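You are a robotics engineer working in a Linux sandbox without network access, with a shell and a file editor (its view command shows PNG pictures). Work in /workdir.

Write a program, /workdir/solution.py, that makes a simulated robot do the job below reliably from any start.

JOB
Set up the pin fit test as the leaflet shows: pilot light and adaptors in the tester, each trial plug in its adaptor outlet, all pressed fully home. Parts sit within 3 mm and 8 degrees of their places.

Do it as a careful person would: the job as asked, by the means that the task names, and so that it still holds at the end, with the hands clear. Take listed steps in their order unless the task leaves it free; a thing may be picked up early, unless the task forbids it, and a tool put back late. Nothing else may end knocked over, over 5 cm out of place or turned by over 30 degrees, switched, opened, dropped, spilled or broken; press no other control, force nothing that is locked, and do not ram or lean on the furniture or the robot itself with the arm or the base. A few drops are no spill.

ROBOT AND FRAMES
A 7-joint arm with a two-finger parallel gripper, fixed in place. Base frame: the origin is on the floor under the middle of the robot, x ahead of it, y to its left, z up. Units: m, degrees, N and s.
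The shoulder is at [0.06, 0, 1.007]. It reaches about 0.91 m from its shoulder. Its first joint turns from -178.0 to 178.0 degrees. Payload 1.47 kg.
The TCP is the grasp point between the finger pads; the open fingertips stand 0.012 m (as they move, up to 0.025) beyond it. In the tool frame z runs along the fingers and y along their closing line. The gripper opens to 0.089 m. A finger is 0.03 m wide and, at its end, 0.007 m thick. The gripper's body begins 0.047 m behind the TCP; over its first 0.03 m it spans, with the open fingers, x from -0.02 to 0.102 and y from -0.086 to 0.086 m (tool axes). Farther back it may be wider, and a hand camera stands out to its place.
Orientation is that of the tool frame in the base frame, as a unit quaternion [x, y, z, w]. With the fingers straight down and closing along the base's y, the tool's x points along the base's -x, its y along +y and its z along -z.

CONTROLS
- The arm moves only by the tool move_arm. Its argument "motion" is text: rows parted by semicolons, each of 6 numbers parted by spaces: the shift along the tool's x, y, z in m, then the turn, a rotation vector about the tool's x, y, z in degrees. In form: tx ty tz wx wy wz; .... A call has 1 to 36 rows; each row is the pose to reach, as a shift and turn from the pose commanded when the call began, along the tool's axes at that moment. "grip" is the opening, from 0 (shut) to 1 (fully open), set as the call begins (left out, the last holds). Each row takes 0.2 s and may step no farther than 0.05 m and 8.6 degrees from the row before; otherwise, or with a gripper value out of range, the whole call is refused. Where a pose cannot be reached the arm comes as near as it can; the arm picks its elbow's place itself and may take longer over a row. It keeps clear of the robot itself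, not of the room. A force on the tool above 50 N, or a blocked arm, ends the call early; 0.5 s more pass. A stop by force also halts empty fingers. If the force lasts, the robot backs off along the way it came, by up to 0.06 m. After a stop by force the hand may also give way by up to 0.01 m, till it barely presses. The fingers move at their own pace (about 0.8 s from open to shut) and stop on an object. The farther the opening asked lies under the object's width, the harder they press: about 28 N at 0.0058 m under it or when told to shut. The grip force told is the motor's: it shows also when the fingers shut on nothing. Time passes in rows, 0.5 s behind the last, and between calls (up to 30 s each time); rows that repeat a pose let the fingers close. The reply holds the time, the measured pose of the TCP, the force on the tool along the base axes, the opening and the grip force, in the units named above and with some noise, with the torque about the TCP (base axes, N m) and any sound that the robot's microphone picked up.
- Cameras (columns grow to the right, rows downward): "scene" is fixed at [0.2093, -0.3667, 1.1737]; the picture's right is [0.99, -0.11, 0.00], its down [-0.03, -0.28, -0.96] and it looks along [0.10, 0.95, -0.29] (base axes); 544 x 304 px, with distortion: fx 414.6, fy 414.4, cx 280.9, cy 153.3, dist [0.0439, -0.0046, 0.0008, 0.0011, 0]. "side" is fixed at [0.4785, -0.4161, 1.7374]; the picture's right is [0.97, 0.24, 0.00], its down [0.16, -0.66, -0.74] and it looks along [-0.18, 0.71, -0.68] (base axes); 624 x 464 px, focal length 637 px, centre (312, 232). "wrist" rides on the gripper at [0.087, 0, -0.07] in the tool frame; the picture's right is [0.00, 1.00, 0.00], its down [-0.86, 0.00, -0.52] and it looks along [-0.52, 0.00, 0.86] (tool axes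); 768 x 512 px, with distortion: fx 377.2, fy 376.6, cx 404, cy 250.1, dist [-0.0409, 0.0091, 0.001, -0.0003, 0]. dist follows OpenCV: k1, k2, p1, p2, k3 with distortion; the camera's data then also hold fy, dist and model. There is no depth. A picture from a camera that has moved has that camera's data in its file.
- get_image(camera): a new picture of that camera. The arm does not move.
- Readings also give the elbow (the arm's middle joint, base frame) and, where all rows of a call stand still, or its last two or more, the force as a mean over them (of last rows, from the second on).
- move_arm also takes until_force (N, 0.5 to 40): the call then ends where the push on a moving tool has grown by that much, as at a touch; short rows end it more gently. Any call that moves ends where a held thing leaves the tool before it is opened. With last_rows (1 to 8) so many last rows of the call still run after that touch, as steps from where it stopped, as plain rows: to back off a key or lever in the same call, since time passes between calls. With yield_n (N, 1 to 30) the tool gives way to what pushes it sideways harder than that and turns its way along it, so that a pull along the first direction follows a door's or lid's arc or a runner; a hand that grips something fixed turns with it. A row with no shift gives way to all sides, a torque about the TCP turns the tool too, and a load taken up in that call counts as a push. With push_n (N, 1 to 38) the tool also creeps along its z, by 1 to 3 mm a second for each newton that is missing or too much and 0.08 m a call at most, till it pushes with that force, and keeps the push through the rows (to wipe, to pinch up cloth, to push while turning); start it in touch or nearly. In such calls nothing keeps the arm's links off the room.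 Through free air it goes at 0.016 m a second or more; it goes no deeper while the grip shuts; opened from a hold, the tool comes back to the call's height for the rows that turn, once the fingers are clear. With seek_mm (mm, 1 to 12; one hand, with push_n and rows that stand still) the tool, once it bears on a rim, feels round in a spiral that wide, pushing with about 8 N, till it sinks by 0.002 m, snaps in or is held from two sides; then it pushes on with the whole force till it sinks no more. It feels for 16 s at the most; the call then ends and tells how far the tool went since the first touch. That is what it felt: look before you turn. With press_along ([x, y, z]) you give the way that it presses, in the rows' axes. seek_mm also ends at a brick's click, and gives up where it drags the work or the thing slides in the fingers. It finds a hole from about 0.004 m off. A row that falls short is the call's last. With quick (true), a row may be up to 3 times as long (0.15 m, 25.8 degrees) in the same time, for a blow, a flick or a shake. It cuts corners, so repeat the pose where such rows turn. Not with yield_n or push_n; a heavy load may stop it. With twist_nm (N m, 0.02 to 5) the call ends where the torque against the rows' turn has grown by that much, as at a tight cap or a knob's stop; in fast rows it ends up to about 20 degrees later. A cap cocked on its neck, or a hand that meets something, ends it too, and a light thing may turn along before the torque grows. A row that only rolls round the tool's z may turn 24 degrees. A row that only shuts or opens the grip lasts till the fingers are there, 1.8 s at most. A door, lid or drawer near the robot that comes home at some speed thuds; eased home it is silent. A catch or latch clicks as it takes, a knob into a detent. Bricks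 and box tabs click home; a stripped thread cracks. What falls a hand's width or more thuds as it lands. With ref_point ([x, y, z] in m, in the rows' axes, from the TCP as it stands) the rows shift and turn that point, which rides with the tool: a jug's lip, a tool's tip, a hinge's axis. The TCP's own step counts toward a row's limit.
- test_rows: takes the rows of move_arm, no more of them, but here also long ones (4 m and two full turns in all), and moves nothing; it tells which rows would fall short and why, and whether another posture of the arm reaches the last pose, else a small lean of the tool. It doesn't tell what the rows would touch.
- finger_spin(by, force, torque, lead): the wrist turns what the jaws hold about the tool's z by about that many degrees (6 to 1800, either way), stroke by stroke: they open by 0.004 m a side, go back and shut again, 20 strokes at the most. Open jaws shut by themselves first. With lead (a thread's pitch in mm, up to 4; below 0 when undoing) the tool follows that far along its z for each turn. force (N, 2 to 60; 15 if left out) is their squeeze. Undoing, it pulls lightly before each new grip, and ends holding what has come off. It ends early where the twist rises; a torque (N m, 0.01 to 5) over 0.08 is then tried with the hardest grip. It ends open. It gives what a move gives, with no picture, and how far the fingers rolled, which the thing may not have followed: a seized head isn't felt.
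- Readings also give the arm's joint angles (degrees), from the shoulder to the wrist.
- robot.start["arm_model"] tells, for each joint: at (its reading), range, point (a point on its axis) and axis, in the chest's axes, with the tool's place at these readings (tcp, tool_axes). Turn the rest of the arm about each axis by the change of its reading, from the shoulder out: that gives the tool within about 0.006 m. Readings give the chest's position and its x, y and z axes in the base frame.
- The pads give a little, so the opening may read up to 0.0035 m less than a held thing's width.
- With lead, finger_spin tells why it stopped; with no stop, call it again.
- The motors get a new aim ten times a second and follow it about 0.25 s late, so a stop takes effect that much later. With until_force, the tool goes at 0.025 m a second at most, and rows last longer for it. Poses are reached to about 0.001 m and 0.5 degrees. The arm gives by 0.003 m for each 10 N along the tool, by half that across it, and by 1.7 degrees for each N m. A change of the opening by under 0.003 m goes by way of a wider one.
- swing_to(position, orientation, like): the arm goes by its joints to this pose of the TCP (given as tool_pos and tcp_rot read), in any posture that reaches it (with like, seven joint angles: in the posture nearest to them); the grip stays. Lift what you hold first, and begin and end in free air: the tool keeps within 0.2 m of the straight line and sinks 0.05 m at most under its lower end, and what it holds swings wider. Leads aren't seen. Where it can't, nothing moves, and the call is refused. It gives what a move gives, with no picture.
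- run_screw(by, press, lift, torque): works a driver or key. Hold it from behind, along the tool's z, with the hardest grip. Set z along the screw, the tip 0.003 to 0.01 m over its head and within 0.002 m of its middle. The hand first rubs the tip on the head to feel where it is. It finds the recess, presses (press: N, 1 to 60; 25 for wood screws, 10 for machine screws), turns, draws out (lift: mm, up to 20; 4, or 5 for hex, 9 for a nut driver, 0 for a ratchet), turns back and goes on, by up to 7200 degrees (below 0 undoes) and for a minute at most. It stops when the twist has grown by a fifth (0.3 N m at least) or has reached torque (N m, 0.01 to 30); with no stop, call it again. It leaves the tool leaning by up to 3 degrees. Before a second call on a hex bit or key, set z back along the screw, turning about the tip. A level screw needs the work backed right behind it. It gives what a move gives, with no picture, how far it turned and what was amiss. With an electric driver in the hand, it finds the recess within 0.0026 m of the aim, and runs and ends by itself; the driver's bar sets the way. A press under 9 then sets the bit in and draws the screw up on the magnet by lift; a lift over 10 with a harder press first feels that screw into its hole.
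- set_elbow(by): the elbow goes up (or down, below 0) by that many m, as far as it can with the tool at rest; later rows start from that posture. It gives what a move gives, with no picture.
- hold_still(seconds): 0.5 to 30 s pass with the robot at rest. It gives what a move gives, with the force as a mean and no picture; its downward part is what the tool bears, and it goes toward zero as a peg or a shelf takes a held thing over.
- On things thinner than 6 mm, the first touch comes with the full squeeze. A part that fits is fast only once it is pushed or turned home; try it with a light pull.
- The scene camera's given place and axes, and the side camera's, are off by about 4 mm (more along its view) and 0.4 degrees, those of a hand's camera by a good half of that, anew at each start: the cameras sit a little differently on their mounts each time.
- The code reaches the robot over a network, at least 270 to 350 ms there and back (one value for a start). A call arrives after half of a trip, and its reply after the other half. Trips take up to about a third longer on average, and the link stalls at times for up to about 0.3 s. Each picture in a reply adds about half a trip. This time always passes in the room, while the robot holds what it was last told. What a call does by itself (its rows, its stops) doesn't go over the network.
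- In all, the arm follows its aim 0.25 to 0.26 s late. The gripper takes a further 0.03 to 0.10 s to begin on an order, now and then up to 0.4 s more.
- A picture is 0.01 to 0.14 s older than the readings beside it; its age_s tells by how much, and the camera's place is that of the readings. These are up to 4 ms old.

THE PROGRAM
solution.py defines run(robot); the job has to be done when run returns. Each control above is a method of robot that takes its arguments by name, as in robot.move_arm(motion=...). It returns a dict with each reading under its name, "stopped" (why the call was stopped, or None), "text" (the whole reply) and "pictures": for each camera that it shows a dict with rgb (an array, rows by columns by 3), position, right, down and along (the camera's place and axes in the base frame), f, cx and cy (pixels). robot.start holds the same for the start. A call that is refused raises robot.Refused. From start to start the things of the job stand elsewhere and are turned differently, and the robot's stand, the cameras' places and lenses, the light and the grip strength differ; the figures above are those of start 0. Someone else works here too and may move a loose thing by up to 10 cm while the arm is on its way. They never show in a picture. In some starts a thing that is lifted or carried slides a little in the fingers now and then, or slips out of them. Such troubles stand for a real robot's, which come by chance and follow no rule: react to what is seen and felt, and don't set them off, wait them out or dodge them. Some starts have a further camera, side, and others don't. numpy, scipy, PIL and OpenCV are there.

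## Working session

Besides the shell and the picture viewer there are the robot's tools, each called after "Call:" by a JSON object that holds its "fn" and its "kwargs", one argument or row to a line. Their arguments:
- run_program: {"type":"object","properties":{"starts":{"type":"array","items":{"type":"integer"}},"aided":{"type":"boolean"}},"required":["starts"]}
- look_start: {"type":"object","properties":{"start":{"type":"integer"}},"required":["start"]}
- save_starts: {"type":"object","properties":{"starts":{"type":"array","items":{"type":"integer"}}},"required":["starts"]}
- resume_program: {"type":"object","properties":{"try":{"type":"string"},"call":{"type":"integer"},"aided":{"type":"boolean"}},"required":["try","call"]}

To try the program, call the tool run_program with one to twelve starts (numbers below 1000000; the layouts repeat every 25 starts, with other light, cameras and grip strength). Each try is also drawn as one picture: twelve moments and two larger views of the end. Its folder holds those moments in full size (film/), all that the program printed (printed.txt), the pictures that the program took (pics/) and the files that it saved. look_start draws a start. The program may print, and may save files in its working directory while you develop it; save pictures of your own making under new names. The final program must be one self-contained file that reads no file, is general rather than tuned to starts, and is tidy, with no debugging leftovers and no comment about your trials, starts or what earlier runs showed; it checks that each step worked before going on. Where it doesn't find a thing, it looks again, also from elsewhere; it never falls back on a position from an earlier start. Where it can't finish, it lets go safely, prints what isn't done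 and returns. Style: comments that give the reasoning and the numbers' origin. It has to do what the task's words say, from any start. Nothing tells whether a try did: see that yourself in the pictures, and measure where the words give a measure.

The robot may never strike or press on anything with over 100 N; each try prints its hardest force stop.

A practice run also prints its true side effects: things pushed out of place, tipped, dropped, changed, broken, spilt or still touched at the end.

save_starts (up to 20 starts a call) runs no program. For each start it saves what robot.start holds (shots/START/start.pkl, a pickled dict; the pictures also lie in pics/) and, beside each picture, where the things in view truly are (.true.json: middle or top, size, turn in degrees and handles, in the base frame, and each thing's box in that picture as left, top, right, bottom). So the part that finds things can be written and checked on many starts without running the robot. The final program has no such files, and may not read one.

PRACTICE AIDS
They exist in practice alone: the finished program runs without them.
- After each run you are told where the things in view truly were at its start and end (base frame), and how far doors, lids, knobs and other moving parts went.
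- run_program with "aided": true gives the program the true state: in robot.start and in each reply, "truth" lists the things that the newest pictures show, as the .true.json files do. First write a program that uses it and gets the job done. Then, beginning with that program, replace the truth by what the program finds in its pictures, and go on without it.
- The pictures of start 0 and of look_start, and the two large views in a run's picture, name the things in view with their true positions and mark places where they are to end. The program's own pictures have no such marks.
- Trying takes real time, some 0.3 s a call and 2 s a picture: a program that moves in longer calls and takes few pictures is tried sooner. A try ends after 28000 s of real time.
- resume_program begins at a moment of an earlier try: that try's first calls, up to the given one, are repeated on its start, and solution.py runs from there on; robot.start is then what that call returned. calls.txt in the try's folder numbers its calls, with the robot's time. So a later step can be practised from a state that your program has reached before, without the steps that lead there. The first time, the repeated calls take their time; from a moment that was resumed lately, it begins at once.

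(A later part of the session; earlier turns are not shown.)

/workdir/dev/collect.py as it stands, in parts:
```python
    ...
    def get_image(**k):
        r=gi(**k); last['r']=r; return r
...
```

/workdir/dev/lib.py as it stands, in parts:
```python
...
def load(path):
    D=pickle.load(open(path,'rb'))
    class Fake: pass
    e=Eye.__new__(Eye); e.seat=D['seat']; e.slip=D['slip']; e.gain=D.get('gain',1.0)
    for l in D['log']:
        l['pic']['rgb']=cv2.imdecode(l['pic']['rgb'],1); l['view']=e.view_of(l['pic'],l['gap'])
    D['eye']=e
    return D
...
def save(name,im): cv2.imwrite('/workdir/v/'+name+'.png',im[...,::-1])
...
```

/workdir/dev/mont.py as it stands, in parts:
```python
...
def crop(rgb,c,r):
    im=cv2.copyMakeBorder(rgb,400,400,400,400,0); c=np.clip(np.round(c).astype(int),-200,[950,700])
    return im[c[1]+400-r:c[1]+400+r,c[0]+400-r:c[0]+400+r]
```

```bash
cd /workdir && python - <<'E'
from PIL import Image, ImageDraw
import glob,os
fs=sorted(glob.glob('runs/020_start2001/pics/*_wrist.png'), key=lambda f:int(os.path.basename(f).split('_')[0]))
print([os.path.basename(f).split('_')[0] for f in fs[:50]])
sel=fs[13:33]
W,H=384,256
im=Image.new('RGB',(W*4,H*5))
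for k,f in enumerate(sel):
    t=Image.open(f).convert('RGB').resize((W,H)); ImageDraw.Draw(t).text((4,4),os.path.basename(f),fill='yellow'); im.paste(t,((k%4)*W,(k//4)*H))
im.save('v/a.png')
E
cat src/40_arm.py
```

```text
['000', '006', '010', '014', '018', '021', '025', '029', '032', '036', '041', '045', '049', '054', '061', '065', '070', '104', '133', '138', '141', '149', '178', '215', '246', '279', '322', '326', '330', '333', '336', '341', '347', '351', '354', '359', '362', '365', '368', '371', '374', '378', '381', '384', '387', '390', '393', '396', '400', '403']
# ---------------------------------------------------------------- moving

class Trouble(Exception):
    """A step did not work out; the caller looks again and plans anew."""


class NoWay(Trouble):
    """A move can't be made; nothing has moved."""


class Arm:
    """Sends the moves and keeps the newest readings."""

    GIVE = 0.45 * MM  # per newton; the arm gives 0.4 to 0.8 mm, so steps of this size never overshoot

    def __init__(self, robot):
        self.robot, self.kin = robot, Kinematics(robot.start)
        self.heard, self.tare, self.bias = "", np.zeros(3), np.zeros(6)
        self.read(robot.start)

    def misreading(self, rot):
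        """What tool_pos lacks of the fingers' true place: a shift fixed in the base and one fixed in the tool."""
        return self.bias[:3] + rot @ self.bias[3:]

    @property
    def tool(self):
        return shifted(self.reading, self.misreading(self.reading[:3, :3]))

    def read(self, reply):
        self.reply = reply
        self.reading = pose(Rotation.from_quat(reply["tcp_rot"]).as_matrix(), reply["tool_pos"])
        self.joints, self.gap = np.array(reply["joint angles"]), reply["finger_gap"]
        self.force = np.array(reply.get("mean force", reply["force"])) - self.tare
        self.heard += str(reply.get("heard", ""))

    def call(self, control, **arguments):
        try:
            self.read(control(**arguments))
        except self.robot.Refused as refusal:
            raise NoWay(f"move refused: {refusal}") from refusal
        return not self.reply["stopped"]

    def rows(self, steps, **options):
        """One call of move_arm, with steps as (shift, turn in radians); tells whether it ran to its end."""
        text = "; ".join(" ".join(f"{x:.5f}" for x in np.r_[step[:3], np.degrees(step[3:])]) for step in steps)
        return self.call(self.robot.move_arm, motion=text, **options) and "out of reach" not in self.reply["text"]

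    def wait(self, count=2, **options):
        return self.rows([np.zeros(6)] * count, **options)

    def open_to(self, gap):
        self.wait(1, grip=float(np.clip(gap / FULL_GAP, 0, 1)))

    def zero_force(self):
        self.wait(3)
        self.tare, self.force = self.tare + self.force, np.zeros(3)

    def shift(self, by, stride=0.005, **options):
        """Shift the commanded pose by a vector in the base's axes."""
        count = int(np.clip(np.ceil(np.linalg.norm(by) / stride), 1, 36))
        return self.rows([np.r_[by @ self.reading[:3, :3] * (i + 1) / count, 0, 0, 0] for i in range(count)], **options)

    def creep(self, target, stride, limit=3.0):
        """Go straight to a pose in short steps, unless a force of `limit` is met first; tells whether it got there.

        The steps are made by the joints, which land within 0.4 mm where rows end up to 2 mm off.
        The arm is so soft that a step into something adds only 2 N a millimetre."""
        start = self.tool[:3, 3]
        for place in np.linspace(start, target[:3, 3], int(np.linalg.norm(target[:3, 3] - start) // stride) + 2)[1:]:
            step = pose(target[:3, :3], place)
            try:
                self.swing(step, self.kin.follow(step[None], self.joints[None])[0][0])
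            except NoWay:
                self.shift(place - self.tool[:3, 3])
            if np.linalg.norm(self.force) > limit and self.wait(3) and np.linalg.norm(self.force) > limit:
                return False
        return True

    def bear(self, push, floor=-np.inf, rounds=14):
        """Press down with a force, giving way sideways, or stop at a height. With no push, this takes all load off the tool."""
        for _ in range(rounds):
            excess, left = self.force - push * UP, self.tool[2, 3] - floor
            if np.linalg.norm(excess) < 1 + 0.04 * push or left < 0.3 * MM:
                break
            step = np.clip(self.GIVE * excess, [-0.003, -0.003, -min(0.005, left + 0.3 * MM)], [0.003, 0.003, 0.012])
            step = np.r_[step @ self.tool[:3, :3], 0, 0, 0]
            if not self.rows([step / 2, step, step, step]):
                break

    def push_down(self, push, count, **options):
        """Leave the pressing to the robot's own force control, for so many rows."""
        self.wait(count, push_n=push, press_along=(-UP @ self.tool[:3, :3]).round(4).tolist(), **options)

    def room(self, joints, boxes, obstacles):
        """For postures: how near the hand, or the forearm (65 mm round its axis), comes to the obstacles."""
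        tool, points, _ = self.kin.chain(joints)
        forearm = points[:, 3, None] + np.linspace(0, 1, 6)[:, None] * (points[:, 5] - points[:, 3])[:, None]
        return np.minimum(boxes.clearance(tool, obstacles), obstacles.gap_to_points(forearm).min(1) - 0.065)

    def level_ways(self, goal, load):
        """Ways on which a point that rides with the tool keeps to a straight line, as low as may be.

        A carried part so stays over the table, where it does no harm if it slips."""
        seeds = np.linspace(self.joints, goal, int(np.abs(goal - self.joints).max() // 25) + 2)
        tools = self.kin.chain(seeds)[0]
        points = carry(tools, load)
        for lift in (0, 0.02, 0.045, 0.08, 0.12):
            line = np.linspace(points[0], points[-1], len(seeds)) + lift * UP
            joints, reached = self.kin.follow(shifted(tools, line - points), seeds)
            # With joint 6 near zero a small shift can whirl the wrist round; such ways are left out.
            if reached.all() and np.isfinite(self.kin.strain(joints)).all() and np.abs(joints - seeds)[:, 4].max() < 25:
                yield [*(joints if lift else joints[1:-1]), goal]

    def joint_ways(self, goal):
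        """Ways on which the joints go straight, or by way of postures raised at the shoulder."""
        yield [goal]
        for lift, bend in ((7, 0), (14, 0), (22, 0), (22, 15), (32, 15), (45, 25)):
            raised = np.array([0, -lift, 0, bend, 0, lift - bend, 0])
            yield [(self.joints + goal) / 2 + raised, goal]
            yield [self.joints + raised, goal + raised, goal]

    def roundabout_ways(self, goal, boxes, obstacles):
        """Ways for awkward postures: straight up at both ends, and between them by one of many scattered postures."""
        ends = np.array([self.joints, goal])
        for lift in (0.06, 0.14):
            high, reached = self.kin.follow(shifted(self.kin.chain(ends)[0], lift * UP), ends)
            high = np.where((reached & np.isfinite(self.kin.strain(high)))[:, None], high, ends)
            halts = high.mean(0) + np.random.default_rng(0).normal(0, 22, (400, 7))
            halts = halts[np.isfinite(self.kin.strain(halts)) & (self.room(halts, boxes, obstacles) > 0.025)]
            for halt in halts[np.argsort(np.linalg.norm(halts - high.mean(0), axis=1))[:40]]:
                yield [high[0], halt, high[1], goal]

    def routes(self, goal, boxes, obstacles, load):
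        """Lists of postures that lead to the goal through free air, the most direct first."""
        ends = self.room(np.array([self.joints, goal]), boxes, obstacles)
        for stops in itertools.chain(() if load is None else self.level_ways(goal, load), self.joint_ways(goal),
                                     self.roundabout_ways(goal, boxes, obstacles)):
            legs = zip([self.joints] + stops, stops)
            fine = np.concatenate([np.linspace(a, b, int(np.abs(b - a).max() // 1.5) + 4) for a, b in legs])
            # Near either end the way may be as tight as that end is; elsewhere 15 mm are kept.
            tool = self.kin.chain(fine)[0]
            need = np.minimum(0.015, np.minimum(ends[0] + 0.2 * distance(tool, tool[0]),
                                                ends[1] + 0.2 * distance(tool, tool[-1])) - 4 * MM)
            inside = (fine > self.kin.range[:, 0]).all() and (fine < self.kin.range[:, 1]).all()
            if inside and (self.room(fine, boxes, obstacles) > need).all():
                yield stops

    def travel(self, target, goal, boxes, obstacles, load=None):
        """Go through free air to a pose, in the given posture. Where a swing is refused, the next route is tried."""
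        if self.joints[3] < self.kin.LEAST_BEND - 4:  # swings are refused from a straight arm
            self.shift(0.015 * unit(self.kin.shoulder - self.kin.chain(self.joints[None])[1][0, 5]))
        for refused in range(3):
            stops = next(itertools.islice(self.routes(goal, boxes, obstacles, load), refused, None), None)
            if stops is None:
                break
            try:
                for stop in stops:
                    # Short legs keep each swing well inside the bounds under which it is refused.
                    tool = self.kin.chain(np.linspace(self.joints, stop, 9))[0][:, :3, 3]
                    bow = np.linalg.norm(tool - np.linspace(tool[0], tool[-1], 9), axis=1).max()
                    for joints in np.linspace(self.joints, stop, int(np.sqrt(bow / 0.045)) + 2)[1:]:
                        self.swing(target if np.allclose(joints, goal) else self.kin.chain(joints[None])[0][0], joints)
                return
            except NoWay:
                print("   refused")  # DEBUG
                continue
        raise NoWay("no free way for the arm")

    def swing(self, target, joints):
        position = target[:3, 3] - self.misreading(target[:3, :3])
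        if not self.call(self.robot.swing_to, position=position.tolist(), like=joints.tolist(),
                         orientation=Rotation.from_matrix(target[:3, :3]).as_quat().tolist()):
            raise Trouble(f"swing stopped: {self.reply['stopped']}")
```

View /workdir/v/a.png

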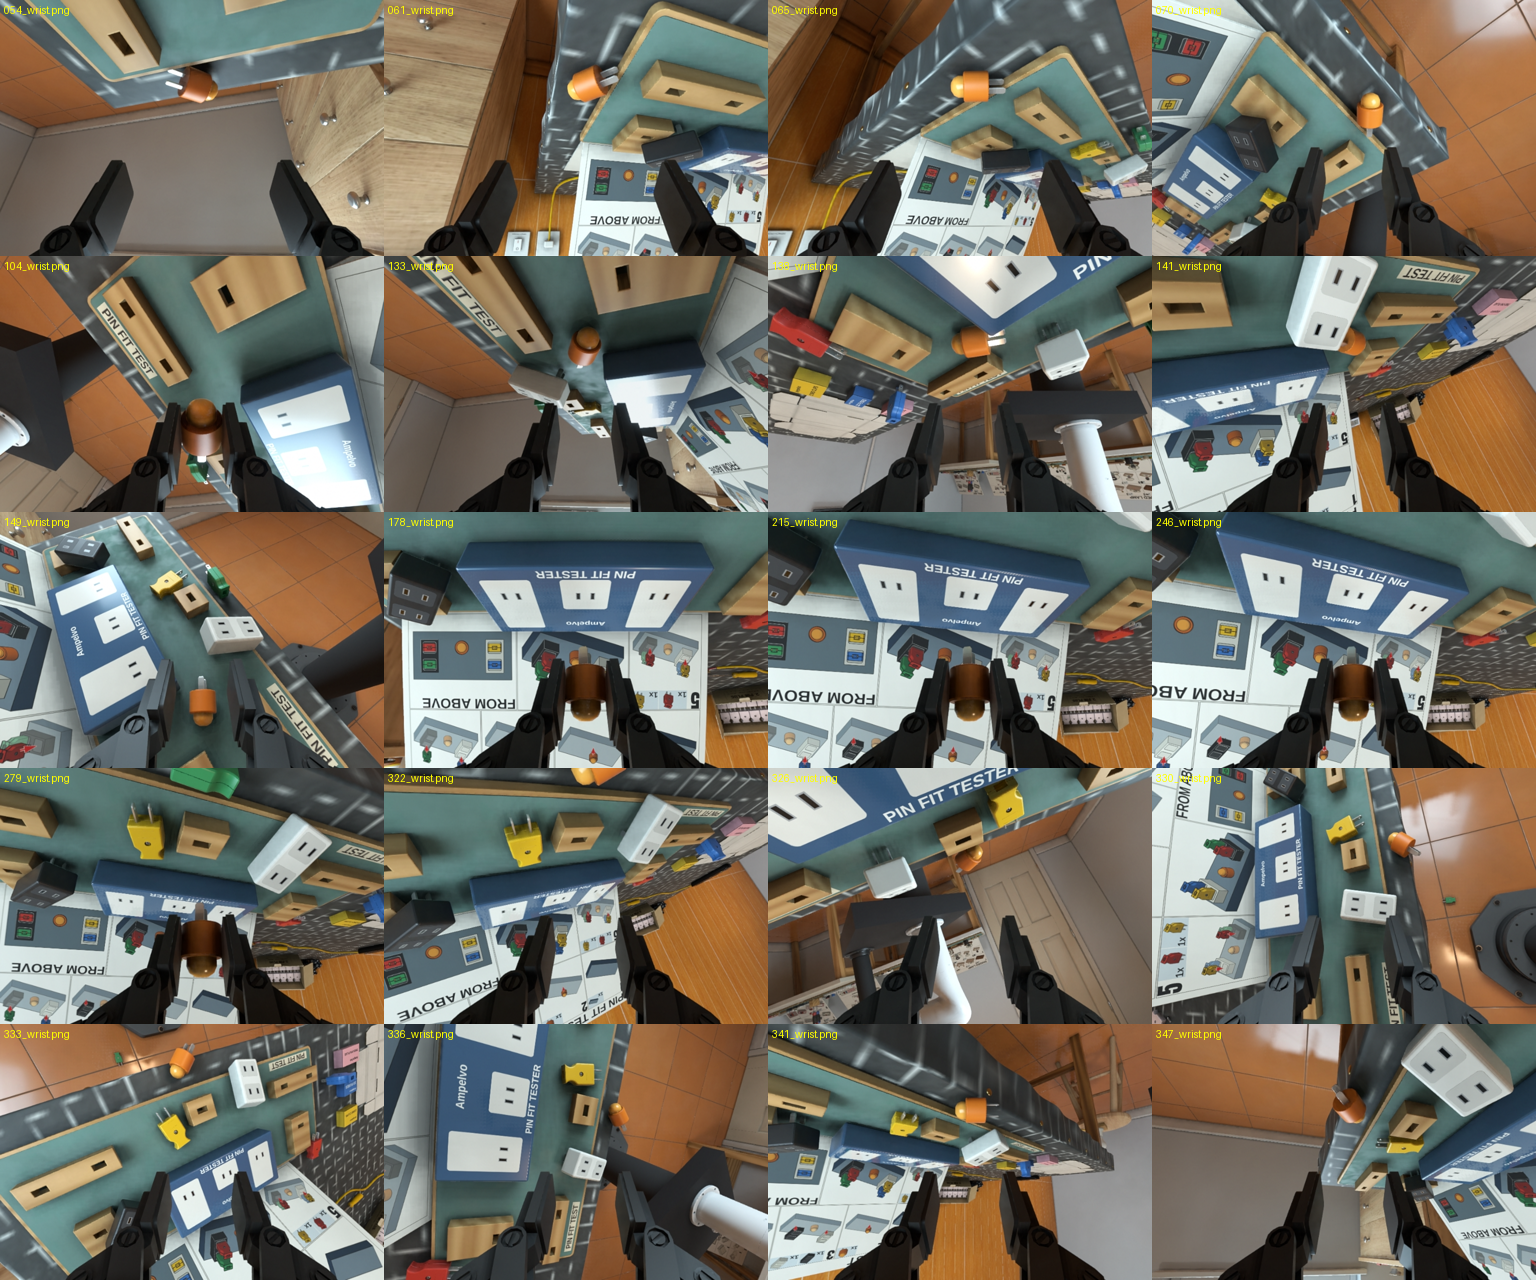

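```bash
cd /workdir && python - <<'E'
from PIL import Image, ImageDraw
import json, numpy as np
names=['149','178','215','246','279']
im=Image.new('RGB',(5*300,600))
for k,n in enumerate(names):
    t=Image.open(f'runs/020_start2001/pics/{n}_wrist.png').convert('RGB').crop((354,250,454,450)).resize((300,600),Image.LANCZOS)
    im.paste(t,(k*300,0))
    j=json.load(open(f'runs/020_start2001/pics/{n}_wrist.json'))
    r,d,a=(np.array(j[x]) for x in('right','down','along'))
    z=-0.52*d+0.86*a; x=-0.86*d-0.52*a
    print(n,j['position'],'z',z.round(2),'x',x.round(2),'y',r.round(2), 'tcp',(np.array(j['position'])-0.087*x+0.07*z).round(3))
im.save('v/a.png')
E
cat dev/trace.py; cat build.sh
```

```text
149 [0.4566, 0.3374, 0.981] z [ 0.22 -0.83 -0.52] x [ 0.12 -0.51  0.86] y [-0.97 -0.24 -0.01] tcp [0.462 0.324 0.87 ]
178 [0.498, 0.1603, 0.9117] z [ 0.36  0.36 -0.87] x [-0.61 -0.62 -0.5 ] y [-0.71  0.7  -0.  ] tcp [0.576 0.239 0.895]
215 [0.5157, 0.1453, 0.9102] z [ 0.29  0.42 -0.86] x [-0.48 -0.72 -0.51] y [-0.83  0.56 -0.  ] tcp [0.578 0.237 0.894]
246 [0.5273, 0.1384, 0.9091] z [ 0.25  0.46 -0.86] x [-0.4  -0.76 -0.52] y [-0.88  0.47 -0.  ] tcp [0.58  0.237 0.895]
279 [0.4554, 0.0659, 0.8968] z [ 0.25  0.46 -0.86] x [-0.4  -0.76 -0.52] y [-0.88  0.47 -0.  ] tcp [0.508 0.164 0.882]


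# ---- development tracing
import pickle as _pickle
_LOG = []
def _wrap(cls, name, after):
    f = getattr(cls, name)
    def g(self, *a, **k):
        r = f(self, *a, **k)
        after(self, r, *a, **k)
        return r
    setattr(cls, name, g)
def _pic(self, view, picture, gap):
    view.index = len(_LOG)
    _LOG.append(dict(tag='pic', pic=dict(picture, rgb=cv2.imencode('.jpg', picture['rgb'], [cv2.IMWRITE_JPEG_QUALITY, 97, cv2.IMWRITE_JPEG_SAMPLING_FACTOR, cv2.IMWRITE_JPEG_SAMPLING_FACTOR_444])[1]), gap=gap, time=self.arm.reply['time']))
_wrap(Eye, 'view_of', _pic)
def _acc(self, r, part, score, place):
    _LOG.append(dict(tag='fit', name=part.name, score=score, place=place, ok=r))
    if not r: print('   low fit', part.name, round(score, 2))
_wrap(Scene, 'accept', _acc)
_wrap(Scene, 'see_in_hand', lambda self, r, part, hold, view: _LOG.append(dict(tag='hand', name=part.name, before=hold, after=r)))
class _Late(Exception): pass
_call = Arm.call
def _traced(self, control, **k):
    before = (self.tool, self.joints, self.gap)
    if self.reply['time'] > 3000: raise _Late()
    try:
        r = _call(self, control, **k)
    except Trouble as t:
        _LOG.append(dict(tag='refused', before=before, args=k, why=str(t))); raise
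    _LOG.append(dict(tag='call', args=k, tool=self.tool, q=self.joints, force=self.force, gap=self.gap, time=self.reply['time'], stopped=self.reply['stopped'], text=self.reply['text'][-300:] if 'seek_mm' in k or not r else ''))
    return r
Arm.call = _traced
_travel = Arm.travel
def _travelled(self, target, goal, hand, obstacles, load=None):
    try:
        return _travel(self, target, goal, hand, obstacles, load)
    except NoWay:
        print('   no way', load is not None)
        _LOG.append(dict(tag='noway', q=self.joints, goal=goal, hand=(hand.frames, hand.halves), obstacles=(obstacles.frames, obstacles.halves), load=load)); raise
Arm.travel = _travelled
def run(robot):
    import contextlib, io, traceback, time
    job, out, t0 = Job(Arm(robot)), io.StringIO(), time.time()
    try:
        with contextlib.redirect_stdout(out):
            job.do()
    except _Late:
        out.write('CUT OFF\n')
    except Exception:
        out.write(traceback.format_exc()); raise
    finally:
        open('notes.txt', 'w').write(out.getvalue())
        print('home', sum(p.home for p in job.parts), 'real %.0f' % (time.time() - t0), 'MB', __import__('resource').getrusage(0).ru_maxrss // 1024)
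        _pickle.dump(dict(log=_LOG, kit=job.kit, slip=job.eye.slip, gain=job.eye.gain, seat=job.eye.seat, parts={p.name: (p.place, p.home) for p in job.parts},
                          start={k: v for k, v in robot.start.items() if k != 'pictures'}), open('trace.pkl', 'wb'))
#!/bin/sh
# dev build: with tracing; "final": without the DEBUG lines
cd /workdir
if [ "$1" = final ]; then cat src/*.py | grep -v '# DEBUG$' > solution.py; else cat src/*.py dev/trace.py > solution.py; fi
python -c "exec(open('solution.py').read())"
```

View /workdir/v/a.png

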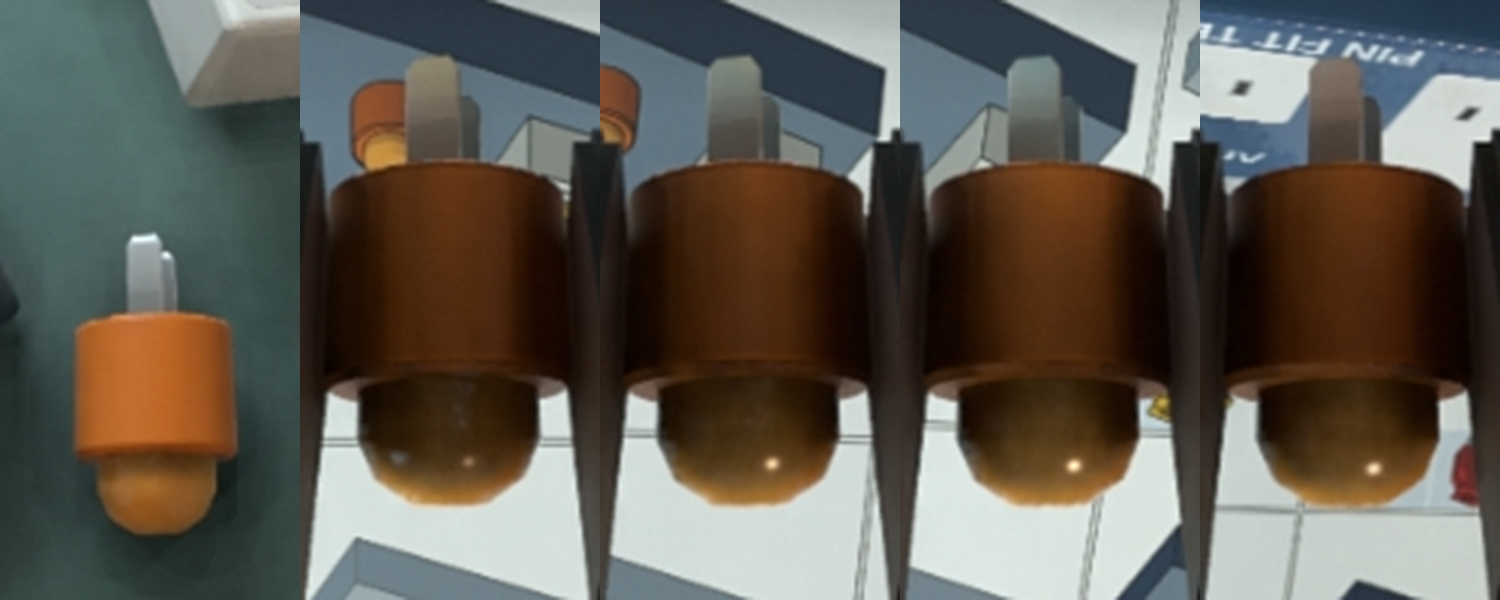

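```bash
cd /workdir && sed -i "s/> 3000: raise/> 1100: raise/" dev/trace.py && ./build.sh
```

```text
(no output)
```

Call:
{"fn": "run_program", "kwargs": {
  "starts": [2001,2014,2018]
}}

```text
start 2001: the program ran to its end; ended at 1102 s after 693 calls; force stops 0; side effects: none; picture: runs/021_start2001/film.png
truly, at the start (base frame, m): orange pilot light middle [0.742, 0.008, 0.764], turned 92.0 degrees; white twin adaptor middle [0.454, 0.226, 0.777], turned 121.0 degrees; black twin adaptor middle [0.7, 0.14, 0.785], turned -89.0 degrees; blue trial plug middle [0.329, 0.427, 0.779], turned 138.0 degrees; green trial plug middle [0.493, 0.122, 0.764], turned -55.0 degrees; yellow trial plug middle [0.556, 0.149, 0.77], turned 148.0 degrees; red trial plug middle [0.466, 0.462, 0.77], turned 131.0 degrees
truly, at the end (base frame, m): orange pilot light middle [0.588, 0.249, 0.807], turned 135.0 degrees; white twin adaptor middle [0.554, 0.308, 0.804], turned -45.0 degrees; black twin adaptor middle [0.647, 0.215, 0.804], turned -45.0 degrees; blue trial plug middle [0.566, 0.32, 0.839], turned -45.0 degrees; green trial plug middle [0.659, 0.227, 0.839], turned 135.0 degrees; yellow trial plug middle [0.575, 0.135, 0.77], turned -15.0 degrees; red trial plug middle [0.467, 0.464, 0.77], turned 129.0 degrees; pin fit test work board middle [0.566, 0.227, 0.765], turned -45.0 degrees; pin fit tester middle [0.6, 0.261, 0.78], turned -45.0 degrees; pin fit test leaflet middle [0.738, 0.339, 0.883], turned -45.0 degrees
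truly, parts that move: white sample box inner wall turns from 90 (shut) to 0 (open) degrees: 0 at the start, 0 to 0 on the way, 0 at the end; white sample box left front ear turns from 90 (shut) to 0 (open) degrees: -0 at the start, -0 to -0 on the way, -0 at the end; white sample box wall top turns from 90 (shut) to 0 (open) degrees: -0 at the start, -0 to -0 on the way, -0 at the end; white sample box front wall turns from 90 (shut) to 0 (open) degrees: -0 at the start, -0 to -0 on the way, -0 at the end; white sample box left side turns from 90 (shut) to 0 (open) degrees: -0 at the start, -0 to -0 on the way, -0 at the end; white sample box right front ear turns from 90 (shut) to 0 (open) degrees: -0 at the start, -0 to -0 on the way, -0 at the end
home 5 real 1598 MB 263

start 2014: the program ran to its end; ended at 1100 s after 721 calls; force stops 0; side effects: trial plug green is still touched; picture: runs/021_start2014/film.png
truly, at the start (base frame, m): orange pilot light middle [0.38, 0.447, 0.786], turned -179.0 degrees; white twin adaptor middle [0.268, 0.686, 0.766], turned -25.0 degrees; black twin adaptor middle [0.65, 0.326, 0.784], turned -11.0 degrees; blue trial plug middle [0.355, 0.491, 0.77], turned 141.0 degrees; green trial plug middle [0.489, 0.406, 0.77], turned 46.0 degrees; yellow trial plug middle [0.599, 0.431, 0.77], turned -71.0 degrees; red trial plug middle [0.261, 0.513, 0.765], turned -135.0 degrees; pin fit test work board middle [0.459, 0.474, 0.765], turned -45.0 degrees; pin fit tester middle [0.493, 0.508, 0.78], turned -45.0 degrees; pin fit test leaflet middle [0.648, 0.571, 0.883], turned -45.0 degrees
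truly, at the end (base frame, m): orange pilot light middle [0.482, 0.497, 0.807], turned 134.0 degrees; white twin adaptor middle [0.448, 0.555, 0.804], turned -45.0 degrees; black twin adaptor middle [0.541, 0.462, 0.804], turned -45.0 degrees; blue trial plug middle [0.459, 0.567, 0.839], turned 135.0 degrees; green trial plug middle [0.553, 0.474, 0.85], turned 135.0 degrees; yellow trial plug middle [0.599, 0.431, 0.77], turned -71.0 degrees; red trial plug middle [0.26, 0.512, 0.764], turned -135.0 degrees; pin fit tester middle [0.493, 0.508, 0.78], turned -45.0 degrees; pin fit test work board middle [0.459, 0.474, 0.765], turned -45.0 degrees; pin fit test leaflet middle [0.648, 0.571, 0.883], turned -45.0 degrees; socket box middle [0.63, 0.855, 0.769], turned -17.0 degrees; socket box lead middle [0.884, 0.688, 0.773]
truly, parts that move: white sample box inner wall turns from 90 (shut) to 0 (open) degrees: 0 at the start, 0 to 0 on the way, 0 at the end; white sample box wall top turns from 90 (shut) to 0 (open) degrees: -0 at the start, -0 to -0 on the way, -0 at the end; white sample box left front ear turns from 90 (shut) to 0 (open) degrees: -0 at the start, -0 to -0 on the way, -0 at the end; white sample box front wall turns from 90 (shut) to 0 (open) degrees: -0 at the start, -0 to -0 on the way, -0 at the end; white sample box right front ear turns from 90 (shut) to 0 (open) degrees: -0 at the start, -0 to -0 on the way, -0 at the end; white sample box left side turns from 90 (shut) to 0 (open) degrees: -0 at the start, -0 to -0 on the way, -0 at the end
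home 4 real 1557 MB 268

start 2018: the program ran to its end; ended at 1101 s after 682 calls; force stops 0; side effects: trial plug green is still touched; picture: runs/021_start2018/film.png
truly, at the start (base frame, m): orange pilot light middle [0.273, 0.5, 0.786], turned 84.0 degrees; white twin adaptor middle [0.153, 0.644, 0.77], turned -127.0 degrees; black twin adaptor middle [0.534, 0.349, 0.786], turned -49.0 degrees; blue trial plug middle [0.258, 0.594, 0.77], turned 48.0 degrees; green trial plug middle [0.586, 0.308, 0.77], turned -67.0 degrees; yellow trial plug middle [0.295, 0.442, 0.77], turned -16.0 degrees; red trial plug middle [0.347, 0.358, 0.766], turned 138.0 degrees
truly, at the end (base frame, m): orange pilot light middle [0.412, 0.497, 0.807], turned 134.0 degrees; white twin adaptor middle [0.377, 0.556, 0.804], turned -45.0 degrees; black twin adaptor middle [0.47, 0.462, 0.804], turned -45.0 degrees; blue trial plug middle [0.389, 0.567, 0.839], turned 136.0 degrees; green trial plug middle [0.483, 0.475, 0.843], turned 135.0 degrees; yellow trial plug middle [0.295, 0.442, 0.77], turned -16.0 degrees; red trial plug middle [0.344, 0.354, 0.764], turned 137.0 degrees; pin fit tester middle [0.423, 0.508, 0.78], turned -45.0 degrees; pin fit test leaflet middle [0.561, 0.587, 0.883], turned -45.0 degrees; pin fit test work board middle [0.389, 0.474, 0.765], turned -45.0 degrees; socket box middle [0.56, 0.855, 0.769], turned -16.0 degrees; socket box lead middle [0.813, 0.688, 0.773]
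truly, parts that move: white sample box inner wall turns from 90 (shut) to 0 (open) degrees: 0 at the start, 0 to 0 on the way, 0 at the end; white sample box wall top turns from 90 (shut) to 0 (open) degrees: -0 at the start, -0 to -0 on the way, -0 at the end; white sample box left front ear turns from 90 (shut) to 0 (open) degrees: -0 at the start, -0 to -0 on the way, -0 at the end; white sample box front wall turns from 90 (shut) to 0 (open) degrees: -0 at the start, -0 to -0 on the way, -0 at the end; white sample box right front ear turns from 90 (shut) to 0 (open) degrees: -0 at the start, -0 to -0 on the way, -0 at the end; white sample box left side turns from 90 (shut) to 0 (open) degrees: -0 at the start, -0 to -0 on the way, -0 at the end; red wire root turns from -90 (shut) to 90 (open) degrees: -0 at the start, -0 to -0 on the way, -0 at the end; red wire turns from -90 (shut) to 90 (open) degrees: -0 at the start, -0 to -0 on the way, -0 at the end
home 4 real 1581 MB 267
```

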